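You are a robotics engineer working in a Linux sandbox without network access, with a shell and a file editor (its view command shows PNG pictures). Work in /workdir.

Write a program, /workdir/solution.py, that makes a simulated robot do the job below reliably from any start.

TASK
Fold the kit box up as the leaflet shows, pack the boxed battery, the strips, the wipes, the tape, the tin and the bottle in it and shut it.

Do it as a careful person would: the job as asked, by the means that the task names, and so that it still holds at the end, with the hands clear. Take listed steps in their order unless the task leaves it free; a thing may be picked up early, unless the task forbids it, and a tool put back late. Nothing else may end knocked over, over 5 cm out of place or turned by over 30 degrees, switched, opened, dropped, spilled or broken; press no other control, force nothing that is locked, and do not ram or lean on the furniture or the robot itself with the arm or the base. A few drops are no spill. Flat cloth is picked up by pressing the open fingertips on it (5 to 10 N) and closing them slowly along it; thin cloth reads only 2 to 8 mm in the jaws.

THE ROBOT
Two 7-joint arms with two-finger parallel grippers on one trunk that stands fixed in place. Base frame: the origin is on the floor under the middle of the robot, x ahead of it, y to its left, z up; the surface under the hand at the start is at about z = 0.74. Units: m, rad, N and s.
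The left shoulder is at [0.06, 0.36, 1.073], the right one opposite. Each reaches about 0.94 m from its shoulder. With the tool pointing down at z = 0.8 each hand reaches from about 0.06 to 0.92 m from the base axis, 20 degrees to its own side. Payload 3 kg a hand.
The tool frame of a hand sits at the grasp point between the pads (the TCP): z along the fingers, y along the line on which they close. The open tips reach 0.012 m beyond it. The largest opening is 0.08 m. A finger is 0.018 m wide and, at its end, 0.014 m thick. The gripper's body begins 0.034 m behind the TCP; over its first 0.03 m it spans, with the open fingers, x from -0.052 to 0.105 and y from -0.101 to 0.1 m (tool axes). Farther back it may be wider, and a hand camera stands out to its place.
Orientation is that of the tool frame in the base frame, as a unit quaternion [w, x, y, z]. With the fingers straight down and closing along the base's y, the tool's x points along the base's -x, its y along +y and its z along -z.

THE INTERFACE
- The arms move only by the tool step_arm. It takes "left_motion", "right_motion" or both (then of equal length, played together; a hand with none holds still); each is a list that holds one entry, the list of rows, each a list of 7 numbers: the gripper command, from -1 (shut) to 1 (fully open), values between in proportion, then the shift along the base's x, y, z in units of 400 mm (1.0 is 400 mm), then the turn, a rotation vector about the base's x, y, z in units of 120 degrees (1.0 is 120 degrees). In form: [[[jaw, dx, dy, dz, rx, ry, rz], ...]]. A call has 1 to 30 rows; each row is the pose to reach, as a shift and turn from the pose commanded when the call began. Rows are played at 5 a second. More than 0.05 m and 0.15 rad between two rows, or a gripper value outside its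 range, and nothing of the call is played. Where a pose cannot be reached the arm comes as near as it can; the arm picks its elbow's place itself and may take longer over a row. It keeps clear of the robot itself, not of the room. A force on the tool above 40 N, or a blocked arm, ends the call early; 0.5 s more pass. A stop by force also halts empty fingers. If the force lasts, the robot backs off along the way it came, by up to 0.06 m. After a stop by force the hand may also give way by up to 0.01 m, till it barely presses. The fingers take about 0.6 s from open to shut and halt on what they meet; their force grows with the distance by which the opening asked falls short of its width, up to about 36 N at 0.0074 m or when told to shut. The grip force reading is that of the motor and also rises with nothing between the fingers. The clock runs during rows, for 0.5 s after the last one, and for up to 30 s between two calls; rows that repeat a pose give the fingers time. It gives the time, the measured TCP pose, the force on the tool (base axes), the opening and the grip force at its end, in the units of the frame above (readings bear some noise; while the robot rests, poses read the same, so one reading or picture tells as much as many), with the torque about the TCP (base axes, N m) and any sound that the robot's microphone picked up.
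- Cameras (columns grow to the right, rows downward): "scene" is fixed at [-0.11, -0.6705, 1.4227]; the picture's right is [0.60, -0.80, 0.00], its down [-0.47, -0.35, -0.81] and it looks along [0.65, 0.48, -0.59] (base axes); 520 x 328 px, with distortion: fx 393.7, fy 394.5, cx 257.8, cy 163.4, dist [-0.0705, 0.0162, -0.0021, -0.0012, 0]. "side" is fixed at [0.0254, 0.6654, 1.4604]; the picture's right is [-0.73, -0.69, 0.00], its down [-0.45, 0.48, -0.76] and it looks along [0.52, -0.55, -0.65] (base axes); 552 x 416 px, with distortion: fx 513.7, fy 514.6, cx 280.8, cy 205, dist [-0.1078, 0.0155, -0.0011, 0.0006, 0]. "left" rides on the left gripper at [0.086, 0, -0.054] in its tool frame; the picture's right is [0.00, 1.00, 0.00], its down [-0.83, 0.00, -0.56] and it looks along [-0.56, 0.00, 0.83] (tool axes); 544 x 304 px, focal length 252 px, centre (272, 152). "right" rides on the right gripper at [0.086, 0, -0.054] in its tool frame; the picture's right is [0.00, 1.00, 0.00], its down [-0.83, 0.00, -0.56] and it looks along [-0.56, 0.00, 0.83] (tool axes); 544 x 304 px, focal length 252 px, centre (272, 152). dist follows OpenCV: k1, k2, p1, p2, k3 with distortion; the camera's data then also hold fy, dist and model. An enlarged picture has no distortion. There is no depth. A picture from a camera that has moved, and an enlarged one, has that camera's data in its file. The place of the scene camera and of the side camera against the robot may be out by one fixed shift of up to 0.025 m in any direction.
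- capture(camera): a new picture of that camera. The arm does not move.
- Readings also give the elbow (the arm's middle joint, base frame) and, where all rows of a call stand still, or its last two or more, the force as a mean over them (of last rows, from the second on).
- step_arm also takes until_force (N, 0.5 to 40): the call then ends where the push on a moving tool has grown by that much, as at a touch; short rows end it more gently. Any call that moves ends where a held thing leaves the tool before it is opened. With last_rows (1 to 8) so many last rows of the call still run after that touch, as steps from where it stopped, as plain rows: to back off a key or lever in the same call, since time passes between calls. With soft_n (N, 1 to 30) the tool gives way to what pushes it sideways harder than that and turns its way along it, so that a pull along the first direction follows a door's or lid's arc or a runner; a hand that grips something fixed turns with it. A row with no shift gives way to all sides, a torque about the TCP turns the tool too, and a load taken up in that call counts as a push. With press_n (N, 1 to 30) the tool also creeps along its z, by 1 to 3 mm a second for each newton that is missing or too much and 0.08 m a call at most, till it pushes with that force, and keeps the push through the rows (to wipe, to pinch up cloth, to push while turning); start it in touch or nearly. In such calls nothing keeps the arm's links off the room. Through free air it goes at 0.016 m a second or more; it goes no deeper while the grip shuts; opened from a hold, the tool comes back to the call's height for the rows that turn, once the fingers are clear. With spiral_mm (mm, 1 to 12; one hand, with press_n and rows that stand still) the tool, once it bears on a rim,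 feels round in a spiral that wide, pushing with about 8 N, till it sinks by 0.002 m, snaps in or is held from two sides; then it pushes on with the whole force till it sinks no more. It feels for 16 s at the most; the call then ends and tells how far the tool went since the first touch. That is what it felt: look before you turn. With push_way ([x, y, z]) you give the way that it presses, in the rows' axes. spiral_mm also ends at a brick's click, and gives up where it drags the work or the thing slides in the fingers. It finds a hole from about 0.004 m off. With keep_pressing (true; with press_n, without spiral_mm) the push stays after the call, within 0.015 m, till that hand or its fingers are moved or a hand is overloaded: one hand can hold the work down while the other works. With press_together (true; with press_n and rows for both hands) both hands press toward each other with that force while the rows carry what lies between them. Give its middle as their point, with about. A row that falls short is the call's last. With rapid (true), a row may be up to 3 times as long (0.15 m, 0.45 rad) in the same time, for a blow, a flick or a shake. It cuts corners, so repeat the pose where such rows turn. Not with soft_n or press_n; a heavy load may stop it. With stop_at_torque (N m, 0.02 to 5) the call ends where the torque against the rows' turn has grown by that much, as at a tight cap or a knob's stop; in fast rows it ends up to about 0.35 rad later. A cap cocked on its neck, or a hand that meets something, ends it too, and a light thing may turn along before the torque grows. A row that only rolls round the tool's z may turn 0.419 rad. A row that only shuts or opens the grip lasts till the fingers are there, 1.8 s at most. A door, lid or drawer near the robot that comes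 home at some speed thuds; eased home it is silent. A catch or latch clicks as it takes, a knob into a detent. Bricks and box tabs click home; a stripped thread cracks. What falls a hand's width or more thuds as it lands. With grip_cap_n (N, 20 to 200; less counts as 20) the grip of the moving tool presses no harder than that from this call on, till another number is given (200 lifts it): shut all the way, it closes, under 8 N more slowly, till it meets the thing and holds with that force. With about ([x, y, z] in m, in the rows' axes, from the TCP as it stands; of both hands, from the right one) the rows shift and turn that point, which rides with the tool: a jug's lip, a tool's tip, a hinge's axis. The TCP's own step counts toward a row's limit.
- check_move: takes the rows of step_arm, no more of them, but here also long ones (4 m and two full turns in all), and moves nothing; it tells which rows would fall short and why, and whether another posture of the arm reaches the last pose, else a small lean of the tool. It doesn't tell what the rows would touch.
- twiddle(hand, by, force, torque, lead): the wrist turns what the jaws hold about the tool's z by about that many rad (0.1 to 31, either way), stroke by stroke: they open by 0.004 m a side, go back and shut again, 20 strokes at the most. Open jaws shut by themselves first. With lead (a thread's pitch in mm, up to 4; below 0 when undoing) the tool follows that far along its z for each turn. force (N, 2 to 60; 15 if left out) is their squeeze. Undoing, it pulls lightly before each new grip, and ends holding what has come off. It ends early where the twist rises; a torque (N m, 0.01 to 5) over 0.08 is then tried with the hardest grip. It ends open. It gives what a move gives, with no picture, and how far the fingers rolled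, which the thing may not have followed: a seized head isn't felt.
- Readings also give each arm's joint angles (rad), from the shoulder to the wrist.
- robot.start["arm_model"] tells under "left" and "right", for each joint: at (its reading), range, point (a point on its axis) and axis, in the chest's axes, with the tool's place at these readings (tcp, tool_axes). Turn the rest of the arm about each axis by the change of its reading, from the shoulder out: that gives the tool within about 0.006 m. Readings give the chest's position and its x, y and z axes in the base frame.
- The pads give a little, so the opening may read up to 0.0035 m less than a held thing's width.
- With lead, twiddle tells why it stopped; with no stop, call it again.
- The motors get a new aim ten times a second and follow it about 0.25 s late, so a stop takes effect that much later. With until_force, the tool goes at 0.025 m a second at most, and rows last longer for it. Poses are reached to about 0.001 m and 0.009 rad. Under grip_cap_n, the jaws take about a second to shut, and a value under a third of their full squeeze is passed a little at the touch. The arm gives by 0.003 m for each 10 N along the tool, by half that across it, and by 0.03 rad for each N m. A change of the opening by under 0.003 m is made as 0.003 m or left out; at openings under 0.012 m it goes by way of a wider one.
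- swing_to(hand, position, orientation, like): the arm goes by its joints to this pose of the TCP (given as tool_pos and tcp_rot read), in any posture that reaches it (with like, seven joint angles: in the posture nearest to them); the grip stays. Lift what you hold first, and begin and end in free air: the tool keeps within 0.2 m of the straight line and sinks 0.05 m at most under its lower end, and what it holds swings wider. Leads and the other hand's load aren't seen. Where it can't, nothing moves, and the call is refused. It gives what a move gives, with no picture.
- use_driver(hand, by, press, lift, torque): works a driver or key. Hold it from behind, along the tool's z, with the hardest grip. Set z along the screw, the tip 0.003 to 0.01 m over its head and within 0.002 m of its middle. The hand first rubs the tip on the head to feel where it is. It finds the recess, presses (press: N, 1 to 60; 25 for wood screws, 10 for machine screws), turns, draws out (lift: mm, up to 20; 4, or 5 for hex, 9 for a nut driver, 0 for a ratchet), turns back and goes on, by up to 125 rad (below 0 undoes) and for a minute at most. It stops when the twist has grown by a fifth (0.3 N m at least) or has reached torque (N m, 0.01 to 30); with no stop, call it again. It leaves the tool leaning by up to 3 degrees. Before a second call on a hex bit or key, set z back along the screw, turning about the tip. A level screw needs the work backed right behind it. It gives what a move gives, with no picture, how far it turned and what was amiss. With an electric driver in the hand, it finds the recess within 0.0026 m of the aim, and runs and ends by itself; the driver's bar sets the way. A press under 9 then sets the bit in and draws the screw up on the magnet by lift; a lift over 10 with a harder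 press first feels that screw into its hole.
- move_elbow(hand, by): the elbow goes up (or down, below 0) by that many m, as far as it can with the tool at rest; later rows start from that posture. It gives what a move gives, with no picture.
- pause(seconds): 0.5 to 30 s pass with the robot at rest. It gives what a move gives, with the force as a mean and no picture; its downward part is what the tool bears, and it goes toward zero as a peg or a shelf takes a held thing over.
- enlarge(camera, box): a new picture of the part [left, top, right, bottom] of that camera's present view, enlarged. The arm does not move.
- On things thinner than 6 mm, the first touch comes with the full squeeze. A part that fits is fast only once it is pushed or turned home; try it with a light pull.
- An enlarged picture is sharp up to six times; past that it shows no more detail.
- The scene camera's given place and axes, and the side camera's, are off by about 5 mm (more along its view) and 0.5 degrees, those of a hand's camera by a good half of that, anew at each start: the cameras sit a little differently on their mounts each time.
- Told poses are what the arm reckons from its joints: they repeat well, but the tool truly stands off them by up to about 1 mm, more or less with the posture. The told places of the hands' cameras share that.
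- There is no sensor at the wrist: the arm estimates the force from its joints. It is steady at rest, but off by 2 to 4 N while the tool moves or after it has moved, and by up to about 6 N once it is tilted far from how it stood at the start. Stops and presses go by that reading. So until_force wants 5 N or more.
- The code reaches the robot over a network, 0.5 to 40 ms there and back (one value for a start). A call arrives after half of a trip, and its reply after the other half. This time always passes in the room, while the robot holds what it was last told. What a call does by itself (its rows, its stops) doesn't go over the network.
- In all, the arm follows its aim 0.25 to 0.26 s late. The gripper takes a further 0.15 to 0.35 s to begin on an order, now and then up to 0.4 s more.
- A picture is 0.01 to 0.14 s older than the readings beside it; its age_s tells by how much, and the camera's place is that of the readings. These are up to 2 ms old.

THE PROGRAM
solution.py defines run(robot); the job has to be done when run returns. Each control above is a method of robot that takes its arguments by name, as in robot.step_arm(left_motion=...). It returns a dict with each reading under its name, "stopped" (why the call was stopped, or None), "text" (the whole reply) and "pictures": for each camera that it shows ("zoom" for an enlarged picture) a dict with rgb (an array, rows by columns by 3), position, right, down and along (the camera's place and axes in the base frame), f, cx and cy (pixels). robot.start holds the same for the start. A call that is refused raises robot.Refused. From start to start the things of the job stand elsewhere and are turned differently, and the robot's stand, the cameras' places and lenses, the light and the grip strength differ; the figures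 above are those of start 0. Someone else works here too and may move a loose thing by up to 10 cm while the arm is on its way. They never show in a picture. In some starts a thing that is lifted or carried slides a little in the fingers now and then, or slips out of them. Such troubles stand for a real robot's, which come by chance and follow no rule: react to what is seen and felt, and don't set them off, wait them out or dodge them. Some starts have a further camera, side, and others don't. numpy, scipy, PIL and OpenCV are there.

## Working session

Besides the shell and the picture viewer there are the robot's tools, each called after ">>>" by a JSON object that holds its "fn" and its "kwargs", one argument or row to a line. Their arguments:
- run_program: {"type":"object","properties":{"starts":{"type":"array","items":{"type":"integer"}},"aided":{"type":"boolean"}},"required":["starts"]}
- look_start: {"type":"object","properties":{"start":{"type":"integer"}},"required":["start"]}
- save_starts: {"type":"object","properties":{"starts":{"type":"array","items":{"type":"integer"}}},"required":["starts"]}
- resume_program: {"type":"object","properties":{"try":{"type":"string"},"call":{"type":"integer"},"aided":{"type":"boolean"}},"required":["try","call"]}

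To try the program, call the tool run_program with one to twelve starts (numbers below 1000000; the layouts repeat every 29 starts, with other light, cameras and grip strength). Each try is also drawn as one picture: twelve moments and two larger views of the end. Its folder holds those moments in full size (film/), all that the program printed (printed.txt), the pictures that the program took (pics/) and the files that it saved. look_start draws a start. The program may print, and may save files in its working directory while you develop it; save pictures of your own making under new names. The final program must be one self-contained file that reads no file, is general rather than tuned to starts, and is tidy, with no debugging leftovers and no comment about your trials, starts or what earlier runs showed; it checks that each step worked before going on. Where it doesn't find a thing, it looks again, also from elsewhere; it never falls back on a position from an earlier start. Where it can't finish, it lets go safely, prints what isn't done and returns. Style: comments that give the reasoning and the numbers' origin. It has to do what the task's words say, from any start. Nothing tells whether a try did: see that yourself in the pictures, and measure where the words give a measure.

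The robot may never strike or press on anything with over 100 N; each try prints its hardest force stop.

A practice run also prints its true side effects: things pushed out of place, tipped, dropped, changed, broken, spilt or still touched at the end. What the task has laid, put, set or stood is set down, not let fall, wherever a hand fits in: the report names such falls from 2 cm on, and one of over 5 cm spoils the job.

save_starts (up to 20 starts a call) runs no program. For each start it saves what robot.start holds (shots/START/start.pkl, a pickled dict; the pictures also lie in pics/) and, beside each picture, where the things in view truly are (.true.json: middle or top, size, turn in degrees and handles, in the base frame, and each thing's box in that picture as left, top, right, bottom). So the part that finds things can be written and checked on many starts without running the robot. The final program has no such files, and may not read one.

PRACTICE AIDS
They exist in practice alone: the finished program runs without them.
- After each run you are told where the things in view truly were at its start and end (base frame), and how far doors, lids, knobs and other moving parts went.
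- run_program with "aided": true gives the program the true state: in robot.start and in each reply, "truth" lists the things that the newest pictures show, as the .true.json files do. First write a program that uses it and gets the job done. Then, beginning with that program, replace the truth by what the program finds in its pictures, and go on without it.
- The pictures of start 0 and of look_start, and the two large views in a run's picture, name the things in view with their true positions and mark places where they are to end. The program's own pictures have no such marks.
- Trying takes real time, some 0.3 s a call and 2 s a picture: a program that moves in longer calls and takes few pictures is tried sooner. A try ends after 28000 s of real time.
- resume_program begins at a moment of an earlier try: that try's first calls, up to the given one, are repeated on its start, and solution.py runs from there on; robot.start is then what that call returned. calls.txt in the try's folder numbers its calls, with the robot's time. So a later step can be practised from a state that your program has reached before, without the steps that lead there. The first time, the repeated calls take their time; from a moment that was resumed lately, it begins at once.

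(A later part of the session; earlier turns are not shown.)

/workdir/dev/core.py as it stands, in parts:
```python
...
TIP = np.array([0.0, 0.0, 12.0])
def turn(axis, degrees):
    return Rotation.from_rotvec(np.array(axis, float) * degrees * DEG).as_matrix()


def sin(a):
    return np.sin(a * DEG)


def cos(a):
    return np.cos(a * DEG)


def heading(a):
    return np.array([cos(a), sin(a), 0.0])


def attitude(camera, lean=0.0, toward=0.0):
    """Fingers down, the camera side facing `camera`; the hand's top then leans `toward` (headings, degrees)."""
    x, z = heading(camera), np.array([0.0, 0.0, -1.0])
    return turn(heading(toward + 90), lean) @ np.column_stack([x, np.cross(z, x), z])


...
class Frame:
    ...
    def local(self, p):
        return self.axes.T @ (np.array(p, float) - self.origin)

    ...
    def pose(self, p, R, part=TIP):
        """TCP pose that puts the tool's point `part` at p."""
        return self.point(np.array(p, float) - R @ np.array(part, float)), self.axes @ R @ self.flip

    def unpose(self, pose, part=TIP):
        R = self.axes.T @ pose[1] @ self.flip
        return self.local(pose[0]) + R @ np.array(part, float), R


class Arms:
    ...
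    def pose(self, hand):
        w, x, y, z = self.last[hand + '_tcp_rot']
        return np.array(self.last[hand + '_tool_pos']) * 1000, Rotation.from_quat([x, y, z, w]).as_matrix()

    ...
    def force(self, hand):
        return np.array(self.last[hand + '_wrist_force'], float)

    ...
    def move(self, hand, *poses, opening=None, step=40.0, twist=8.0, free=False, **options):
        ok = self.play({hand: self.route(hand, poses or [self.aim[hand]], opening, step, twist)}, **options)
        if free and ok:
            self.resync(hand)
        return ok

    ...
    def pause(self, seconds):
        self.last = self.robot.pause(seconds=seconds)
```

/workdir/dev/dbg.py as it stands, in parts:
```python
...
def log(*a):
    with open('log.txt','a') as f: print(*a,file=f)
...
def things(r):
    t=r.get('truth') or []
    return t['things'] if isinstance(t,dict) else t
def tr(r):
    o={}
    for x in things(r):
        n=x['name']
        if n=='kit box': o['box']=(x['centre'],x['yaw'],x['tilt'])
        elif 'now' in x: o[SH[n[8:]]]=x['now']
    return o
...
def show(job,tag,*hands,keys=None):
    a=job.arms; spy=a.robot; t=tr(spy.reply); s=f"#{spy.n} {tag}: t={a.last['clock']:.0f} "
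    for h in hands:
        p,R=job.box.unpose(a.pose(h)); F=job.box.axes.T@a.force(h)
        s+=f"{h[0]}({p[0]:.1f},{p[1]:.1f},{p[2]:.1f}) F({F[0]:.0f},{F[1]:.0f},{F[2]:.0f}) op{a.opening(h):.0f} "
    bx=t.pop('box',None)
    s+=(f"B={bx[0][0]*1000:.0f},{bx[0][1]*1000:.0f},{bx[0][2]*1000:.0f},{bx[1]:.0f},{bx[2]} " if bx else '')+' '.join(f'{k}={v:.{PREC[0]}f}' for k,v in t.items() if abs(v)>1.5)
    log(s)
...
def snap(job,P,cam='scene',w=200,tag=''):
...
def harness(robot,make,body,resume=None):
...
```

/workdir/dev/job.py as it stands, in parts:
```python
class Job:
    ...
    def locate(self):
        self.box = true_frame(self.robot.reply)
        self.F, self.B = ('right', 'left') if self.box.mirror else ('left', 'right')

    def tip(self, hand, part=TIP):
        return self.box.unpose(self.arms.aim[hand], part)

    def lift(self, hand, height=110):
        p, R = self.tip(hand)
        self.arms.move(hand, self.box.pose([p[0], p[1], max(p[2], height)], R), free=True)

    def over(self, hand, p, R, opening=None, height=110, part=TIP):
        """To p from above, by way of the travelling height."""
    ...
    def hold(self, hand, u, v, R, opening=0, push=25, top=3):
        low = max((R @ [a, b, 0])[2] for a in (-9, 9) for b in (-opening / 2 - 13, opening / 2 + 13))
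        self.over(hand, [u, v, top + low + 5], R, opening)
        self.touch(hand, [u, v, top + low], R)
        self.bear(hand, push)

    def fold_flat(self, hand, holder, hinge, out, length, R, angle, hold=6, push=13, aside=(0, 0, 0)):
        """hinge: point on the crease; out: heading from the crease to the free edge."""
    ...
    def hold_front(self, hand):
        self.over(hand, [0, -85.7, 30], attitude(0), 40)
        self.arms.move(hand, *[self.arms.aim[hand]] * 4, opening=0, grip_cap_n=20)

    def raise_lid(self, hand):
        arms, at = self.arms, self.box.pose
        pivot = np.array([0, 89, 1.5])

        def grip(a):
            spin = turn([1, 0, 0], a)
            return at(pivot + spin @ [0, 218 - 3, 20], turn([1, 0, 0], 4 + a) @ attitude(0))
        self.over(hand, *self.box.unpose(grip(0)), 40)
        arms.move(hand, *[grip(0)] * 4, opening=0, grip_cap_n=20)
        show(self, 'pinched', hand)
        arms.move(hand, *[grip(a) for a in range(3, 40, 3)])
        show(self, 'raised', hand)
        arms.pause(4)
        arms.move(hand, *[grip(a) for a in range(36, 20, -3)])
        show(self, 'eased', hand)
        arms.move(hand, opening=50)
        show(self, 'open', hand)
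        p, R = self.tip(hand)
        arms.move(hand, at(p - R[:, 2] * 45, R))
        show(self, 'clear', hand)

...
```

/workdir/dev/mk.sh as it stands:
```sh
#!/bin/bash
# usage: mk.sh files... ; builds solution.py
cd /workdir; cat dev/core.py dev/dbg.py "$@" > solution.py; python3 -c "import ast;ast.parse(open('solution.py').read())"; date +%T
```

View /workdir/tmp/l.png

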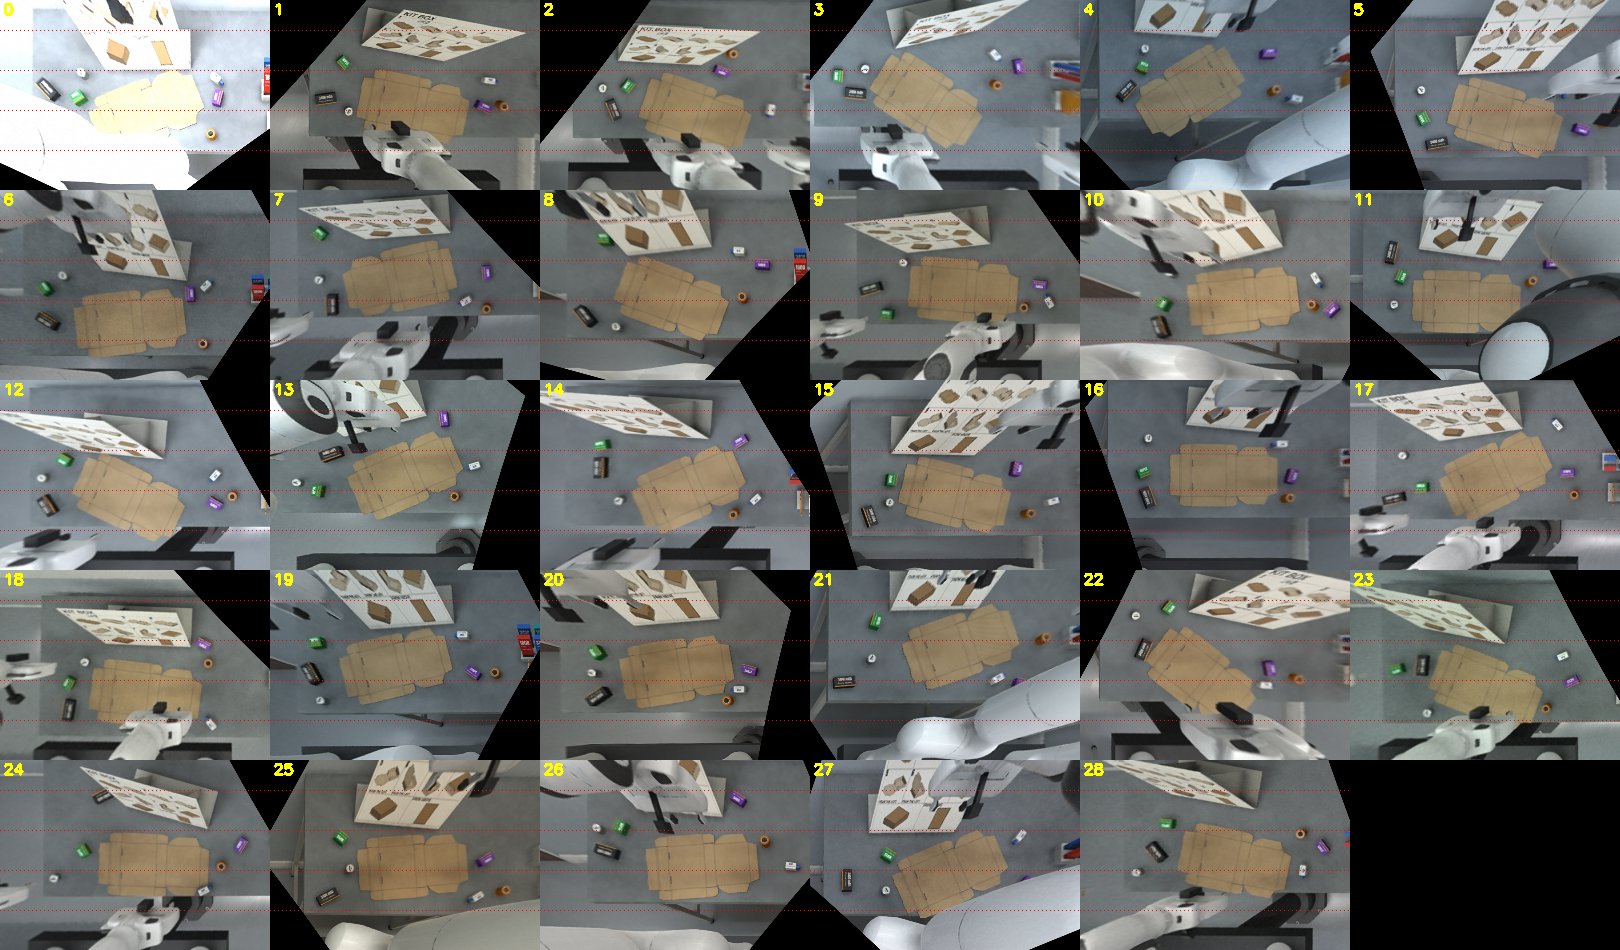

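```bash
cd /workdir && cat > dev/packopt.py <<'E'
import numpy as np, itertools, sys
from scipy.optimize import minimize
rng=np.random.default_rng(int(sys.argv[1]))
names=['battery','wipes','tin','strips','tape','bottle']
size={'battery':(102,48),'wipes':(58,46),'tin':(40,40),'strips':(70,40),'tape':(44,44),'bottle':(70,30)}
def gap(a,b):
    dx=abs(a[0]-b[0])-a[2]-b[2]; dy=abs(a[1]-b[1])-a[3]-b[3]
    return (np.hypot(dx,dy) if dx>0 and dy>0 else max(dx,dy))-a[4]-b[4]
def cons(x,ori,order):
    out=[];S=[];Fg=[]
    for i,n in enumerate(names):
        L,W=size[n]; u,v=x[2*i:2*i+2]; along_u=ori[i]  # closing direction along u
        if L==W: s=(u,v,0,0,L/2)
        else: s=(u,v,W/2,L/2,0) if along_u else (u,v,L/2,W/2,0)
        S.append(s); o=W/2+6.5
        Fg.append([(u+k*o,v,6.5,9,0) if along_u else (u,v+k*o,9,6.5,0) for k in(-1,1)])
        hx,hy=s[2]+s[4],s[3]+s[4]
        out+=[97-(u+hx),97+(u-hx),82-(v+hy),75+(v-hy)]
        if along_u: out+=[105+2-(u+W/2+26),105+2+(u-W/2-26),84-(v+10.5),80.5+(v-10.5)]
        else: out+=[80.5+2+(v-W/2-26),30-v,105-(u+10.5),105+(u-10.5)]
    for i in range(6):
        for k in range(i):
            out.append(gap(S[i],S[k]))
            a,b=(i,k) if order[i]>order[k] else (k,i)
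            out+=[gap(f,S[b]) for f in Fg[a]]
    return np.array(out)
def solve(x,ori,order):
    r=minimize(lambda x:-x[-1],np.r_[x[:12],-20],jac=lambda x:np.r_[np.zeros(12),-1],constraints=dict(type='ineq',fun=lambda x:cons(x,ori,order)-x[-1]),method='SLSQP',options=dict(maxiter=40))
    return (cons(r.x,ori,order).min(),ori,order,r.x)
best=[]
import time; t0=time.time()
while time.time()-t0<50:
    best.append(solve((rng.random((6,2))*2-1).ravel()*np.tile([70,50],6),rng.integers(0,2,6),rng.permutation(6)))
while time.time()-t0<130:
    best.sort(key=lambda b:-b[0]); keep=[]
    for b in best:
        if all(abs(b[0]-k[0])>0.02 for k in keep): keep.append(b)
        if len(keep)>=40: break
    best=keep
    for m,ori,order,x in list(best):
        ori=ori.copy(); x=x.copy(); c=rng.integers(4)
        if c==0: ori[rng.integers(6)]^=1
        if c==1: order=rng.permutation(6)
        if c==2: a,b=rng.choice(6,2,replace=False); x[[2*a,2*a+1,2*b,2*b+1]]=x[[2*b,2*b+1,2*a,2*a+1]]
        if c==3: x+=rng.normal(0,15,13); order=rng.permutation(6) if rng.random()<.5 else order
        best.append(solve(x,ori,order))
best.sort(key=lambda b:-b[0]); print(len(best))
for m,ori,order,x in best[:6]:
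    print(round(m,1),[(names[i],round(x[2*i]),round(x[2*i+1]),'u' if ori[i] else 'v') for i in np.argsort(order)])
E
(OMP_NUM_THREADS=1 python3 dev/packopt.py 1 > tmp/p1.txt &  OMP_NUM_THREADS=1 python3 dev/packopt.py 2 > tmp/p2.txt; wait); cat tmp/p1.txt tmp/p2.txt; sed -n '/^def body/,$p' runs/036_start16/solution.py;  sed -n '/^def body/,$p' runs/041_start16/solution.py; cat runs/041_start16/log.txt | cut -c1-200
```

```text
80
6.2 [('bottle', 55, 10, 'v'), ('wipes', 52, -40, 'u'), ('tin', -69, 24, 'v'), ('tape', 52, 54, 'u'), ('battery', -37, -26, 'v'), ('strips', -11, 41, 'u')]
5.2 [('bottle', 55, 10, 'v'), ('strips', -7, 41, 'u'), ('wipes', 52, -40, 'u'), ('tape', 54, 54, 'u'), ('tin', -71, 25, 'v'), ('battery', -41, -27, 'v')]
5.0 [('bottle', 3, -35, 'u'), ('strips', -10, 41, 'u'), ('tape', -70, 25, 'v'), ('battery', 52, 26, 'u'), ('tin', 56, -50, 'u'), ('wipes', -53, -31, 'u')]
5.0 [('bottle', 3, -34, 'u'), ('strips', -15, 42, 'u'), ('tape', -62, 25, 'v'), ('battery', 49, 26, 'u'), ('tin', 56, -50, 'u'), ('wipes', -53, -40, 'u')]
4.8 [('battery', 5, 26, 'u'), ('bottle', -60, -35, 'u'), ('tin', -7, -50, 'u'), ('strips', -56, 41, 'u'), ('wipes', 63, 22, 'v'), ('tape', 53, -46, 'u')]
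4.6 [('bottle', 57, 8, 'v'), ('tin', -2, 21, 'v'), ('wipes', 53, -41, 'u'), ('tape', 54, 55, 'u'), ('battery', -39, -28, 'v'), ('strips', -56, 42, 'u')]
80
5.1 [('tape', -70, 15, 'v'), ('bottle', 61, 42, 'u'), ('wipes', -53, -41, 'u'), ('tin', -48, 57, 'u'), ('battery', 32, -27, 'v'), ('strips', 8, 37, 'u')]
5.0 [('bottle', 3, 42, 'u'), ('tin', -72, -14, 'v'), ('tape', -37, -48, 'u'), ('battery', 41, -22, 'v'), ('wipes', -53, 48, 'u'), ('strips', 56, 42, 'u')]
5.0 [('tape', -70, -8, 'v'), ('bottle', 61, 42, 'u'), ('wipes', -53, 48, 'u'), ('tin', -49, -50, 'u'), ('battery', 32, -27, 'v'), ('strips', 8, 37, 'u')]
4.9 [('battery', 39, -27, 'v'), ('bottle', 3, 39, 'u'), ('tape', -70, 15, 'v'), ('strips', 56, 42, 'u'), ('tin', -50, 57, 'u'), ('wipes', -53, -41, 'u')]
4.8 [('strips', 7, 36, 'u'), ('battery', 41, -28, 'v'), ('bottle', 61, 36, 'u'), ('tape', -70, 15, 'v'), ('tin', -50, 57, 'u'), ('wipes', -52, -41, 'u')]
4.8 [('tape', -36, -48, 'u'), ('tin', -72, -18, 'v'), ('battery', 41, -22, 'v'), ('strips', -56, 42, 'u'), ('bottle', -3, 42, 'u'), ('wipes', 53, 42, 'u')]
def body(j):
    F,B=j.F,j.B
    j.hold(F,0,195,attitude(-90,25,-90),push=30)
    snap(j,[0,260,20],'side',150); j.locate(); show(j,'held',F,B)
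    j.fold_flat(B,F,[0,307],90,41,attitude(90),168,push=22)
    assert tr(j.robot.reply)['flap']>60
    j.over(B,[130,300,110],attitude(90))
    snap(j,[0,260,20],'side',150); j.locate(); show(j,'held',F,B)
    j.fold_flat(B,F,[102,274],0,41,attitude(90),168,push=19)
    assert tr(j.robot.reply).get('Rwing',99)>60
    j.over(B,[-130,300,110],attitude(90))
    snap(j,[0,260,20],'side',150); j.locate(); show(j,'held',F,B)
    j.fold_flat(B,F,[-102,274],180,41,attitude(90),168,push=19)
    j.lift(B)
    j.hold(F,0,0,attitude(0))
    snap(j,[0,260,20],'scene',200); j.locate(); show(j,'held',F,B)
def run(robot): harness(robot,Job,body,('035_start16',144))
def body(j):
    F,B=j.F,j.B; arms,at=j.arms,j.box.pose
    j.hold(F,-50,222,attitude(-90,22,-90),push=25)
    show(j,'held',F,B)
    j.fold_flat(B,F,[102,274],0,41,attitude(90),168,push=15,aside=[0,-24,0])
    j.lift(B)
    j.hold(F,50,222,attitude(-90,22,-90),push=25)
    j.over(B,[-130,300,110],attitude(90))
    snap(j,[0,260,20],'side',150); j.locate(); show(j,'held',F,B); at=j.box.pose
    j.fold_flat(B,F,[-102,274],180,41,attitude(90),168,push=15,aside=[0,-24,0])
    j.lift(B)
    j.lift(F)
    j.over(F,[0,-85,110],attitude(0))
    snap(j,[90,115,20],'scene',60); j.locate(); show(j,'wings done',F,B); at=j.box.pose
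    j.hold_front(F)
    j.raise_lid(B)
    snap(j,[90,115,20],'scene',60); show(j,'raised',F,B)
    t=tr(j.robot.reply); assert t['back']+t['lid']>13
    j.over(B,[0,335,40],attitude(90),0,height=170)
    for s in (20,30,45,60,75,88):
        assert arms.move(B,j.lid_pose(s-8,8),step=12); show(j,f'slope {s}',B)
    arms.move(B,j.lid_pose(90,12),step=8); show(j,'up',B)
    snap(j,[60,60,80],'scene',150)
    assert tr(j.robot.reply)['back']>70
    arms.move(F,opening=50)
    j.over(F,[0,-93,35],attitude(-90,35,-90),0,part=TIP-[9,0,0])
    arms.move(F,at([0,-90.5,35],attitude(-90,35,-90),TIP-[9,0,0]),step=2)
    show(j,'stop',F,B)
    for l in (25,40,50,60):
        assert arms.move(B,j.lid_pose(89,l),step=10); show(j,f'lid {l}',B,F)
    p,R=j.tip(F); arms.move(F,at(p+[0,-60,40],R),at([150,-330,130],attitude(0)))
    snap(j,[0,0,60],'scene',200)
    for l in (66,72,76,80,84,87,90,91):
        ok=arms.move(B,j.lid_pose(88,l+2),step=4); show(j,f'lid {l}',B)
        if not ok or arms.force(B)[2]>15: break
    snap(j,[0,-40,40],'scene',150)
    p,R=j.tip(B)
    for h in (5,15,40,100):
        arms.move(B,at(p+[0,0,h],R),step=10); show(j,f'off {h}',B)
    arms.pause(5)
    snap(j,[0,0,40],'scene',200); show(j,'end')
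def run(robot): harness(robot,Job,body,('036_start16',166))
   #169 STOP touch
#170 held: t=321 l(-49.8,222.7,6.4) F(10,-9,25) op0 r(130.3,300.3,109.9) F(-1,1,-1) op0 B=583,16,742,180,0 flap=98 LBe=87 RBe=87 Ls=89 Rs=89
   #173 STOP touch
top 3.299999999999951
#175 down: t=328 r(161.6,250.8,0.7) F(-2,-1,-0) op0 B=583,16,742,180,0 flap=98 LBe=87 RBe=87 Ls=89 Rs=89
#176 met: t=329 r(156.9,250.9,0.9) F(2,1,-0) op0 B=583,16,742,180,0 flap=98 LBe=87 RBe=87 Ls=89 Rs=89
#177 preload: t=331 r(154.0,251.2,0.6) F(13,3,4) op0 l(-52.6,223.1,6.2) F(3,-4,24) op0 B=586,16,742,180,0 flap=98 LBe=87 RBe=87 Ls=89 Rs=89
#178 lifted: t=336 r(145.6,252.2,21.4) F(14,3,3) op0 B=587,16,742,-180,0 Rwing=30 flap=98 LBe=87 RBe=87 Ls=89 Rs=89
#178 shift [ 97.80119748 274.           0.        ]: t=336 B=587,16,742,-180,0 Rwing=30 flap=98 LBe=87 RBe=87 Ls=89 Rs=89
#180 again: t=338 r(153.6,274.7,2.3) F(-1,-1,-0) op0 B=587,16,742,-180,0 Rwing=10 flap=98 LBe=87 RBe=87 Ls=89 Rs=89
#181 60: t=342 r(136.7,274.4,27.1) F(7,-1,1) op0 B=587,16,742,-180,0 Rwing=50 flap=98 LBe=87 RBe=87 Ls=89 Rs=89
#182 folded: t=345 r(81.8,273.9,10.2) F(-0,-0,4) op0 B=587,16,742,-180,0 Rwing=165 flap=98 LBe=87 RBe=87 Ls=89 Rs=89
#184 released: t=354 r(129.6,274.4,29.3) F(-4,0,-1) op0 B=587,16,742,-180,0 Rwing=98 flap=98 LBe=87 RBe=87 Ls=89 Rs=89
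#192 held: t=363 l(53.7,222.4,6.0) F(9,-9,26) op0 r(-125.3,300.2,110.0) F(-2,-2,-0) op0 B=587,16,742,-180,0 Rwing=98 flap=98 RBe=87 LBe=87 Rs=89
top 2.9999999999999964
#197 down: t=370 r(-161.6,249.9,0.6) F(-0,-0,6) op0 B=587,16,742,-180,0 Rwing=98 flap=98 RBe=87 LBe=87 Rs=89
#198 met: t=371 r(-157.5,250.3,0.4) F(-7,0,2) op0 B=587,16,742,-180,0 Rwing=98 flap=98 RBe=87 LBe=87 Rs=89
#199 preload: t=373 r(-157.2,250.1,0.3) F(-14,-0,0) op0 l(53.5,222.7,6.0) F(9,-9,26) op0 B=587,16,742,-180,0 Rwing=98 flap=98 RBe=87 LBe=87 Rs=89
#200 lifted: t=378 r(-151.3,250.7,21.6) F(-13,1,-1) op0 B=587,16,742,-180,0 Lwing=30 Rwing=98 flap=98 RBe=87 LBe=87 Rs=89
#200 shift [-103.56664094  274.            0.        ]: t=378 B=587,16,742,-180,0 Lwing=30 Rwing=98 flap=98 RBe=87 LBe=87 Rs=89
#202 again: t=380 r(-158.8,273.6,2.1) F(-1,-0,-2) op0 B=587,15,742,-180,0 Rwing=98 Lwing=10 flap=98 RBe=87 LBe=87 Rs=89
#203 60: t=384 r(-142.0,274.3,28.5) F(-7,-0,-3) op0 B=587,15,742,-180,0 Rwing=98 Lwing=52 flap=98 RBe=87 LBe=87 Rs=89
#204 folded: t=387 r(-88.6,273.7,12.4) F(-0,-0,6) op0 B=587,15,742,-180,0 Rwing=98 Lwing=161 flap=98 RBe=87 LBe=87 Rs=89
#206 released: t=396 r(-136.0,274.0,29.6) F(-2,1,-2) op0 B=587,15,742,-180,0 Rwing=98 Lwing=95 flap=98 RBe=87 LBe=87 Rs=89
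#211 wings done: t=403 l(-0.3,-87.3,110.1) F(0,1,-0) op0 r(-136.2,273.5,109.3) F(-2,1,-0) op0 B=587,15,742,-180,0 top=87 inner=92 front=89 Lwing=95 Rs=89 Ls=89 flap=98 RBe=87
#217 pinched: t=418 r(-0.8,304.2,21.3) F(-3,0,-0) op3 B=587,16,742,-180,0 top=86 flap=94 inner=94 front=90 Rwing=98 Lwing=95 Rs=89 Ls=89
#218 raised: t=421 r(0.0,244.1,152.4) F(-1,1,-1) op3 B=587,16,743,-180,1 top=86 flap=92 inner=94 front=90 lid=14 Rwing=98 Lwing=95 Rs=89 Ls=89
#220 eased: t=427 r(-0.1,282.6,97.5) F(-2,-0,-0) op3 B=587,16,742,-180,0 top=86 flap=93 inner=95 front=90 lid=5 Rwing=98 Lwing=95 Rs=89 Ls=89
#221 open: t=429 r(-0.0,282.7,97.0) F(-1,-1,-0) op50 B=587,16,742,-180,0 top=86 inner=95 front=90 flap=93 lid=-3 Rs=89 Rwing=98 Lwing=95 Ls=89
#222 clear: t=430 r(-0.5,263.2,138.6) F(-0,-1,-1) op50 B=587,16,742,-180,0 top=86 inner=95 front=90 flap=93 Rs=89 Ls=89 lid=-3 Rwing=98 Lwing=95
#223 raised: t=430 l(0.6,-87.4,30.1) F(-1,0,1) op9 r(-0.5,263.2,138.6) F(-0,-1,-1) op50 B=587,16,742,-180,0 top=86 inner=95 front=90 flap=93 Rs=89 Ls=89 lid=-3 Rwing=98 Lwing=95
```

```bash
cd /workdir && sed -e 's/rng.permutation(6)/np.array([0,2,4,1,3,5])/g' -e 's/t0<50/t0<40/; s/t0<130/t0<90/' dev/packopt.py > dev/packopt2.py && (OMP_NUM_THREADS=1 python3 dev/packopt2.py 1 > tmp/p1.txt &  OMP_NUM_THREADS=1 python3 dev/packopt2.py 2 > tmp/p2.txt; wait); cat tmp/p1.txt tmp/p2.txt
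```

```text
80
6.3 [('battery', -40, -26, 'v'), ('strips', -5, 40, 'u'), ('wipes', 50, 5, 'v'), ('tape', 53, -47, 'u'), ('tin', 54, 54, 'u'), ('bottle', -60, 40, 'u')]
5.8 [('battery', 40, -24, 'v'), ('strips', 55, 41, 'u'), ('wipes', -49, 4, 'v'), ('tape', -53, -47, 'u'), ('tin', -55, 56, 'u'), ('bottle', 1, 41, 'u')]
5.5 [('battery', -41, -26, 'v'), ('strips', -7, 39, 'u'), ('wipes', 48, 1, 'v'), ('tape', 54, 52, 'u'), ('tin', 54, -49, 'u'), ('bottle', -60, 40, 'u')]
4.6 [('battery', 40, -26, 'v'), ('strips', 56, 38, 'u'), ('wipes', -52, -41, 'u'), ('tape', -54, 55, 'u'), ('tin', -37, 12, 'u'), ('bottle', 4, 42, 'u')]
4.6 [('battery', 40, -26, 'v'), ('strips', 56, 38, 'u'), ('wipes', -52, -41, 'u'), ('tape', -54, 55, 'u'), ('tin', -37, 12, 'u'), ('bottle', 4, 42, 'u')]
4.5 [('battery', -5, 27, 'u'), ('strips', 56, 43, 'u'), ('wipes', -64, -28, 'v'), ('tape', 30, -49, 'u'), ('tin', 73, -30, 'v'), ('bottle', -62, 36, 'u')]
80
4.6 [('battery', -5, -19, 'u'), ('strips', 56, -21, 'u'), ('wipes', 53, 48, 'u'), ('tape', -56, -20, 'v'), ('tin', -8, 57, 'u'), ('bottle', -61, 42, 'u')]
4.5 [('battery', -5, -19, 'u'), ('strips', 56, -33, 'u'), ('wipes', 53, 45, 'u'), ('tape', -56, -30, 'v'), ('tin', -16, 57, 'u'), ('bottle', -62, 32, 'u')]
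4.4 [('battery', -6, -20, 'u'), ('strips', 58, -21, 'v'), ('wipes', 53, 48, 'u'), ('tape', -56, -20, 'v'), ('tin', -8, 57, 'u'), ('bottle', -62, 43, 'u')]
4.4 [('battery', -6, -20, 'u'), ('strips', 58, -21, 'v'), ('wipes', 53, 48, 'u'), ('tape', -56, -20, 'v'), ('tin', -8, 57, 'u'), ('bottle', -62, 43, 'u')]
4.3 [('battery', -5, -19, 'u'), ('strips', 57, -33, 'u'), ('wipes', 53, 45, 'u'), ('tape', -62, 26, 'v'), ('tin', -16, 58, 'u'), ('bottle', -61, -36, 'u')]
4.3 [('battery', -5, -19, 'u'), ('strips', 57, -33, 'u'), ('wipes', 53, 45, 'u'), ('tape', -62, 26, 'v'), ('tin', -16, 58, 'u'), ('bottle', -61, -36, 'u')]
```

```bash
cd /workdir && cat dev/ortho.py | head -40; ls runs/005_start15/*.pkl | head -3; python3 -c "
import pickle
c=pickle.load(open('runs/004_start15/top.pkl','rb')); print({k:(v if k!='rgb' else None) for k,v in c.items()})"
```

```text
import pickle,numpy as np,cv2
from PIL import Image
def ortho(c,cx,cy,yaw,x0,x1,y0,y1,res,z):
    u=np.arange(x0,x1,res); v=np.arange(y1,y0,-res); U,V=np.meshgrid(u,v)
    P=np.stack([cx+np.cos(yaw)*U-np.sin(yaw)*V, cy+np.sin(yaw)*U+np.cos(yaw)*V, U*0+z],-1)-np.array(c['position'])
    Z=P@np.array(c['along']); X=c['cx']+c['f']*(P@np.array(c['right']))/Z-.5; Y=c['cy']+c['f']*(P@np.array(c['down']))/Z-.5
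    im=np.array(c['rgb'],np.uint8)
    return cv2.remap(im,X.astype('f4'),Y.astype('f4'),cv2.INTER_LINEAR),(X>0)&(X<im.shape[1]-1)&(Y>0)&(Y<im.shape[0]-1)
if __name__=='__main__':
    out=None
    for k in [0,7,14]+[k for k in range(21) if k%7]:
        c=pickle.load(open(f'runs/005_start15/c{k}.pkl','rb'))
        im,m=ortho(c,0.5,-0.026,np.radians(165.6),-0.17,0.17,-0.21,0.36,0.0004,0.743)
        m&=im.astype(int).sum(-1)>0
        if k%7==0:
            im2,_=ortho(dict(c,rgb=np.broadcast_to((np.arange(304)<225)[:,None,None]*255,(304,544,3))),0.5,-0.026,np.radians(165.6),-0.17,0.17,-0.21,0.36,0.0004,0.743); m&=im2[...,0]>0
        out=im*0 if out is None else out
        out[m]=im[m]
    for x in range(-160,170,20):
        cv2.putText(out,str(x),(int((x+170)/.4)-12,12),0,0.35,(255,255,0),1); cv2.line(out,(int((x+170)/.4),14),(int((x+170)/.4),24),(255,255,0))
    for y in range(-200,360,20):
        cv2.putText(out,str(y),(12,int((360-y)/.4)+4),0,0.35,(255,255,0),1); cv2.line(out,(0,int((360-y)/.4)),(10,int((360-y)/.4)),(255,255,0))
    Image.fromarray(out).save('tmp/o.png')
runs/005_start15/c0.pkl
runs/005_start15/c1.pkl
runs/005_start15/c10.pkl
{'stopped': None, 'text': 'taken', 'taken': '', 'truth': [{'name': 'kit box', 'centre': [0.5, -0.026, 0.741], 'size': [0.213, 0.178, 0.003], 'yaw': 166.0, 'tilt': 0, 'foot_top_z': [0.74, 0.743]}, {'name': 'boxed battery', 'centre': [0.379, 0.337, 0.748], 'size': [0.102, 0.048, 0.017], 'yaw': -161.0, 'tilt': 0, 'foot_top_z': [0.74, 0.757]}, {'name': 'kit box inside', 'top': [0.5, -0.027, 0.743], 'size': [0.186, 0.141], 'yaw': 166.0}, {'name': 'strips', 'centre': [0.614, -0.402, 0.748], 'size': [0.07, 0.04, 0.016], 'yaw': 168.0, 'tilt': 0, 'foot_top_z': [0.74, 0.756]}, {'name': 'wipes', 'centre': [0.56, 0.228, 0.749], 'size':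 [0.058, 0.046, 0.018], 'yaw': -9.0, 'tilt': 0, 'foot_top_z': [0.74, 0.758]}, {'name': 'tape', 'centre': [0.387, -0.454, 0.75], 'size': [0.044, 0.044, 0.02], 'yaw': 77.0, 'tilt': 0, 'foot_top_z': [0.74, 0.76]}, {'name': 'tin', 'centre': [0.445, 0.24, 0.749], 'size': [0.04, 0.04, 0.018], 'yaw': -26.0, 'tilt': 0, 'foot_top_z': [0.74, 0.758]}, {'name': 'bottle', 'centre': [0.45, -0.582, 0.749], 'size': [0.07, 0.03, 0.018], 'yaw': -73.0, 'tilt': 0, 'foot_top_z': [0.74, 0.758]}, {'name': 'kit box back wall', 'centre': [0.472, -0.136, 0.741], 'moves': 'turns', 'axis': [-0.97, 0.25, 0.0], 'pivot': [0.478, -0.112, 0.741], 'now': -0.0, 'shut_open': [90.0, 0.0]}, {'name': 'kit box right side', 'centre': [0.372, 0.007, 0.741], 'moves': 'turns', 'axis': [0.25, 0.97, 0.0], 'pivot': [0.397, 0.001, 0.741], 'now': 0.0, 'shut_open': [90.0, 0.0]}, {'name': 'kit box right back ear', 'centre': [0.345, -0.103, 0.741], 'handles': [[0.343, -0.125, 0.741]], 'moves': 'turns', 'axis': [-0.97, 0.25, 0.0], 'pivot': [0.351, -0.076, 0.741], 'now': 0.0, 'shut_open': [90.0, 0.0]}, {'name': 'kit box lid', 'centre': [0.445, -0.242, 0.741], 'moves': 'turns', 'axis': [-0.97, 0.25, 0.0], 'pivot': [0.466, -0.16, 0.741], 'now': 0.0, 'shut_open': [90.0, 0.0]}, {'name': 'kit box front wall', 'centre': [0.528, 0.085, 0.741], 'moves': 'turns', 'axis': [0.97, -0.25, 0.0], 'pivot': [0.522, 0.061, 0.741], 'now': -0.0, 'shut_open': [90.0, 0.0]}, {'name': 'kit box left side', 'centre': [0.628, -0.058, 0.741], 'moves': 'turns', 'axis': [-0.25, -0.97, 0.0], 'pivot': [0.603, -0.052, 0.741], 'now': 0.0, 'shut_open': [90.0, 0.0]}, {'name': 'kit box left back ear', 'centre': [0.599, -0.168, 0.741], 'handles': [[0.584, -0.187, 0.741]], 'moves': 'turns', 'axis': [-0.97, 0.25, 0.0], 'pivot': [0.607, -0.141, 0.741], 'now': 0.0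, 'shut_open': [90.0, 0.0]}, {'name': 'kit box right lid wing', 'centre': [0.326, -0.215, 0.741], 'handles': [[0.309, -0.223, 0.741]], 'moves': 'turns', 'axis': [0.25, 0.97, 0.0], 'pivot': [0.346, -0.217, 0.741], 'now': 0.0, 'shut_open': [90.0, 0.0]}], 'pictures': {'right': {'position': array([ 0.4081, -0.0695,  1.2129]), 'right': array([-0.0023,  1.    ,  0.0012]), 'down': array([1.    , 0.0023, 0.0012]), 'along': array([ 0.0012,  0.0012, -1.    ]), 'f': 251.8, 'cx': 272.0, 'cy': 152.0, 'age_s': 0.09, 'rgb': array([[[ 96, 106, 121],
        [101, 112, 125],
        [101, 112, 122],
        ...,
        [ 46,  51,  56],
        [ 42,  48,  52],
        [ 44,  47,  55]],

       [[ 99, 110, 123],
        [101, 112, 125],
        [100, 113, 125],
        ...,
        [ 44,  49,  54],
        [ 42,  47,  53],
        [ 45,  50,  56]],

       [[101, 111, 123],
        [103, 114, 126],
        [101, 114, 126],
        ...,
        [ 44,  49,  53],
        [ 45,  50,  55],
        [ 47,  52,  58]],

       ...,

       [[ 97, 107, 118],
        [ 97, 106, 117],
        [ 98, 109, 121],
        ...,
        [106, 121, 134],
        [105, 120, 132],
        [102, 116, 129]],

       [[ 99, 110, 121],
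        [ 99, 109, 120],
        [ 98, 109, 120],
        ...,
        [104, 117, 132],
        [103, 118, 130],
        [102, 120, 130]],

       [[ 98, 109, 121],
        [100, 110, 120],
        [ 98, 110, 120],
        ...,
        [108, 121, 134],
        [107, 122, 133],
        [101, 117, 127]]], shape=(304, 544, 3), dtype=uint8)}}}
```

View /workdir/tmp/o.png

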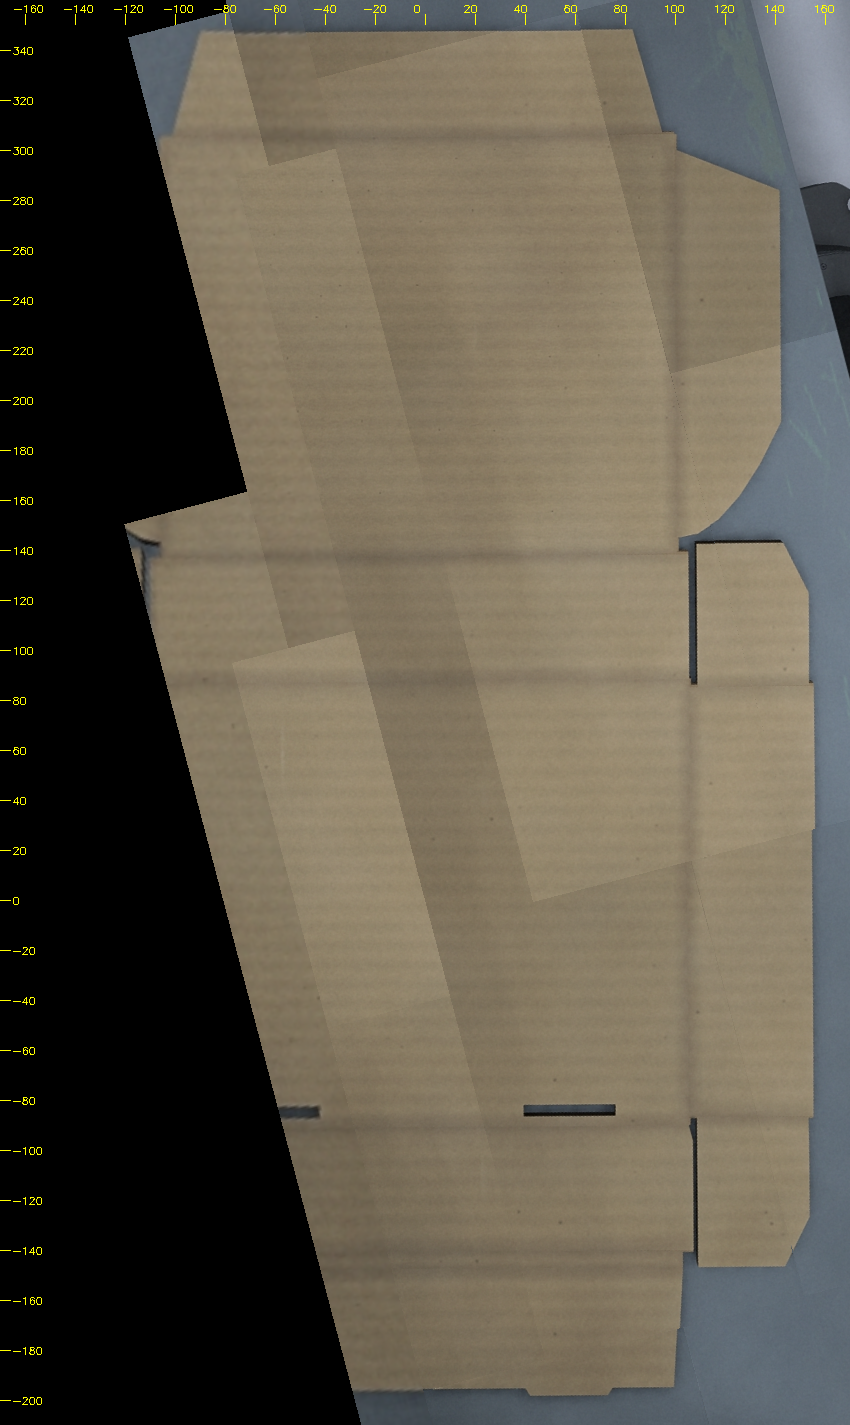

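```bash
cd /workdir
python3 - <<'E'
import re
s=open('dev/job.py').read()
i=s.index('    def raise_lid')
s=s[:i]+'''    def raise_lid(self, hand, flap=77):
        arms, at = self.arms, self.box.pose
        pivot = np.array([0, 89, 1.5])

        def grip(a):
            spin = turn([1, 0, 0], a)
            return at(pivot + spin @ [0, 218 + 20 * cos(flap), 20 * sin(flap)], turn([1, 0, 0], flap - 90 + min(a, 48)) @ attitude(0))
        self.over(hand, *self.box.unpose(grip(0)), 40)
        arms.move(hand, *[grip(0)] * 4, opening=0, grip_cap_n=20)
        show(self, 'pinched', hand)
        arms.move(hand, *[grip(a) for a in range(3, 58, 3)])
        show(self, 'raised', hand)
        arms.pause(3)
        arms.move(hand, *[grip(a) for a in range(54, 26, -3)])
        show(self, 'eased', hand)
        arms.move(hand, opening=50)
        show(self, 'open', hand)
        p, R = self.tip(hand)
        arms.move(hand, at(p - R[:, 2] * 45, R))
        show(self, 'clear', hand)

    def lid_pose(self, back, lid, r=152):
        way = lambda a: np.array([0, cos(a), sin(a)])
        hinge, slope = np.array([0, 89, 1.5]) + 50 * way(back), back + lid
        R = attitude(90, np.clip(60 - slope * 2 / 3, 0, 45), 90)
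        if slope < 90:
            return self.box.pose(hinge + 168 * way(slope) + 1.5 * way(slope - 90), R, TIP - [9, 0, 16])
        return self.box.pose(hinge + r * way(slope) + 1.5 * way(slope - 90), R, TIP - [9, 0, 0])

    def pack(self, hand, x, y, yaw, width, u, v, camera):
        arms, at = self.arms, self.box.pose
        p = self.box.local([x, y, 747])
        along = self.box.axes.T @ heading(yaw)
        a = np.degrees(np.arctan2(along[1], along[0]))
        a = (a - camera + 90) % 180 - 90 + camera
        R = attitude(a)
        self.over(hand, p + [0, 0, 30], R, width + 24, height=260 if hand == self.B else 130)
        arms.pause(0.5); f0 = arms.force(hand)
        arms.move(hand, at(p, R), step=10)
        arms.move(hand, opening=0, grip_cap_n=20)
        show(self, 'gripped', hand)
        arms.move(hand, at(p + [0, 0, 30], R), step=15, carrying=True)
        arms.pause(0.5); log('weight', arms.force(hand) - f0)
        self.over(hand, [u, v, 30], attitude(camera), height=260 if hand == self.B else 130)
        arms.move(hand, at([u, v, 10.3], attitude(camera)), step=4, carrying=True)
        show(self, 'set', hand)
        arms.move(hand, opening=width + 5)
        arms.move(hand, at([u, v, 30], attitude(camera)), step=10)
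        self.over(hand, [60, -260 if hand == self.F else 330, 260 if hand == self.B else 130], attitude(camera), height=260 if hand == self.B else 130)
        show(self, 'out', hand)
'''
open('dev/job.py','w').write(s)
E
cat > dev/x.py <<'E'
def body(j):
    F,B=j.F,j.B; arms=j.arms
    j.hold(F,0,195,attitude(-90,25,-90),push=30)
    snap(j,[0,260,20],'side',150); j.locate(); show(j,'held',F,B)
    j.fold_flat(B,F,[0,307],90,41,attitude(90),132,push=22)
    assert tr(j.robot.reply)['flap']>60
    j.lift(B)
    j.hold(F,-50,222,attitude(-90,22,-90),push=25)
    snap(j,[0,260,20],'side',150); j.locate(); show(j,'held',F,B)
    j.fold_flat(B,F,[102,274],0,41,attitude(90),163,push=15,aside=[0,-24,0])
    j.lift(B)
    j.hold(F,50,222,attitude(-90,22,-90),push=25)
    j.over(B,[-130,300,110],attitude(90))
    snap(j,[0,260,20],'side',150); j.locate(); show(j,'held',F,B)
    j.fold_flat(B,F,[-102,274],180,41,attitude(90),166,push=15,aside=[0,-24,0])
    j.lift(B)
    j.lift(F)
    j.over(F,[0,-85,110],attitude(0))
    snap(j,[0,115,20],'scene',200); j.locate(); show(j,'wings done',F,B)
    j.hold_front(F)
    j.raise_lid(B)
    t=tr(j.robot.reply); assert t['lid']>-5
    p,R=j.box.unpose(j.lid_pose(8,6))
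    j.over(B,p+[0,25,0],R,0,height=200)
    for s in (14,25,35,45,60,75,88):
        assert arms.move(B,j.lid_pose(s-8,8),step=12); show(j,f'slope {s}',B)
    arms.move(B,j.lid_pose(90,12),step=8); show(j,'up',B)
    snap(j,[60,60,80],'scene',200); show(j,'up',B)
    assert tr(j.robot.reply)['back']>70
    arms.move(B,*[j.lid_pose(s-8,8) for s in (88,75,60,48)],step=20)
    p,R=j.tip(B); arms.move(B,j.box.pose(p+[0,40,0],R)); j.over(B,[60,380,260],attitude(0),height=260)
    arms.move(F,opening=50); j.lift(F,130)
    snap(j,[60,60,80],'scene',200); j.locate(); show(j,'back up',F,B)
    j.pack(F,480,324,20,48,-40,-26,0)
    j.pack(B,586,-398,163,40,-5,40,-90)
    j.pack(F,604,345,-67,46,50,5,0)
    snap(j,[0,0,20],'scene',200); j.locate(); show(j,'half',F,B)
    j.pack(B,477,-376,90,44,53,-47,-90)
    j.pack(F,770,323,0,40,54,54,-90)
    j.pack(B,746,-332,89,30,-60,40,-90)
    j.over(F,[0,-200,220],attitude(-90))
    snap(j,[0,0,20],'left',200); j.locate(); show(j,'packed',F,B)
    for x in things(j.robot.reply):
        if not x['name'].startswith('kit'): log(x['name'],j.box.local(np.array(x['centre'])*1000).round(),x['yaw'],x['tilt'])
def run(robot): harness(robot,Job,body,('035_start16',144))
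E
dev/mk.sh dev/job.py dev/x.py
```

```text
21:46:47
```

>>> {"fn": "resume_program", "kwargs": {
  "try": "035_start16",
  "call": 144,
  "aided": true
}}

```text
start 16: the program crashed; ended at 444 s after 88 calls; force stops 1, the hardest at 40 N; side effects: kitbox front is still touched; kitbox inner is still touched; kitbox lid is still touched; picture: runs/044_start16/film.png
truly, at the start (base frame, m): kit box middle [0.593, 0.012, 0.741], turned 180.0 degrees; boxed battery middle [0.48, 0.324, 0.748], turned 20.0 degrees; kit box inside top [0.593, 0.011, 0.743], turned 180.0 degrees; strips middle [0.586, -0.398, 0.748], turned 163.0 degrees; wipes middle [0.604, 0.345, 0.749], turned -67.0 degrees; tape middle [0.477, -0.376, 0.75], turned -120.0 degrees; tin middle [0.77, 0.323, 0.749], turned 167.0 degrees; bottle middle [0.746, -0.332, 0.749], turned 89.0 degrees; kit box lid flap middle [0.591, -0.315, 0.741], turned to 0.0 degrees (shut 90.0, open 0.0); kit box lid middle [0.592, -0.211, 0.741], turned to 0.0 degrees (shut 90.0, open 0.0); kit box left lid wing middle [0.713, -0.215, 0.741], turned to 0.0 degrees (shut 90.0, open 0.0); kit box right lid wing middle [0.47, -0.213, 0.741], turned to 0.0 degrees (shut 90.0, open 0.0); kit box back wall middle [0.592, -0.102, 0.741], turned to -0.0 degrees (shut 90.0, open 0.0); kit box inner wall middle [0.594, 0.183, 0.741], turned to -0.0 degrees (shut 90.0, open 0.0); kit box left back ear middle [0.724, -0.102, 0.741], turned to 0.0 degrees (shut 90.0, open 0.0); kit box right back ear middle [0.461, -0.101, 0.741], turned to 0.0 degrees (shut 90.0, open 0.0)
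truly, at the end (base frame, m): kit box middle [0.586, 0.015, 0.742], turned -180.0 degrees; boxed battery middle [0.48, 0.324, 0.748], turned 20.0 degrees; kit box inside top [0.586, 0.013, 0.743], turned -180.0 degrees; strips middle [0.586, -0.398, 0.748], turned 163.0 degrees; wipes middle [0.604, 0.345, 0.749], turned -67.0 degrees; tape middle [0.477, -0.376, 0.75], turned -120.0 degrees; tin middle [0.77, 0.323, 0.749], turned 167.0 degrees; bottle middle [0.746, -0.332, 0.749], turned 89.0 degrees; kit box wall top middle [0.586, 0.101, 0.792], turned to 85.2 degrees (shut 90.0, open 0.0); kit box inner wall middle [0.586, 0.097, 0.768], turned to 95.3 degrees (shut 90.0, open 0.0); kit box front wall middle [0.586, 0.104, 0.767], turned to 89.5 degrees (shut 90.0, open 0.0); kit box lid flap middle [0.587, -0.018, 0.957], turned to 76.8 degrees (shut 90.0, open 0.0); kit box lid middle [0.587, -0.056, 0.874], turned to 11.4 degrees (shut 90.0, open 0.0); kit box right lid wing middle [0.486, -0.037, 0.873], turned to 94.2 degrees (shut 90.0, open 0.0); kit box left lid wing middle [0.687, -0.036, 0.873], turned to 96.2 degrees (shut 90.0, open 0.0); kit box left side middle [0.693, 0.015, 0.767], turned to 89.0 degrees (shut 90.0, open 0.0)
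truly, parts that move: kit box lid flap turns from 90 (shut) to 0 (open) degrees: 0 at the start, 0 to 134.7 on the way, 76.8 at the end; kit box lid turns from 90 (shut) to 0 (open) degrees: 0 at the start, -1.3 to 14.3 on the way, 11.4 at the end; kit box left lid wing turns from 90 (shut) to 0 (open) degrees: 0 at the start, 0 to 163.5 on the way, 96.2 at the end; kit box right lid wing turns from 90 (shut) to 0 (open) degrees: 0 at the start, -0.1 to 160.1 on the way, 94.2 at the end; kit box back wall turns from 90 (shut) to 0 (open) degrees: -0 at the start, -0.1 to -0 on the way, -0.1 at the end; kit box inner wall turns from 90 (shut) to 0 (open) degrees: -0 at the start, -0 to 95.3 on the way, 95.3 at the end; kit box left back ear turns from 90 (shut) to 0 (open) degrees: 0 at the start, 0 to 87.1 on the way, 87 at the end; kit box right back ear turns from 90 (shut) to 0 (open) degrees: 0 at the start, 0 to 86.7 on the way, 86.6 at the end
Traceback (most recent call last):
  File "solution.py", line 516, in run
    def run(robot): harness(robot,Job,body,('035_start16',144))
                    ~~~~~~~^^^^^^^^^^^^^^^^^^^^^^^^^^^^^^^^^^^^
  File "solution.py", line 225, in harness
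    try: body(job)
         ~~~~^^^^^
  File "solution.py", line 500, in body
    assert tr(j.robot.reply)['back']>70
           ~~~~~~~~~~~~~~~~~^^^^^^^^
KeyError: 'back'
```

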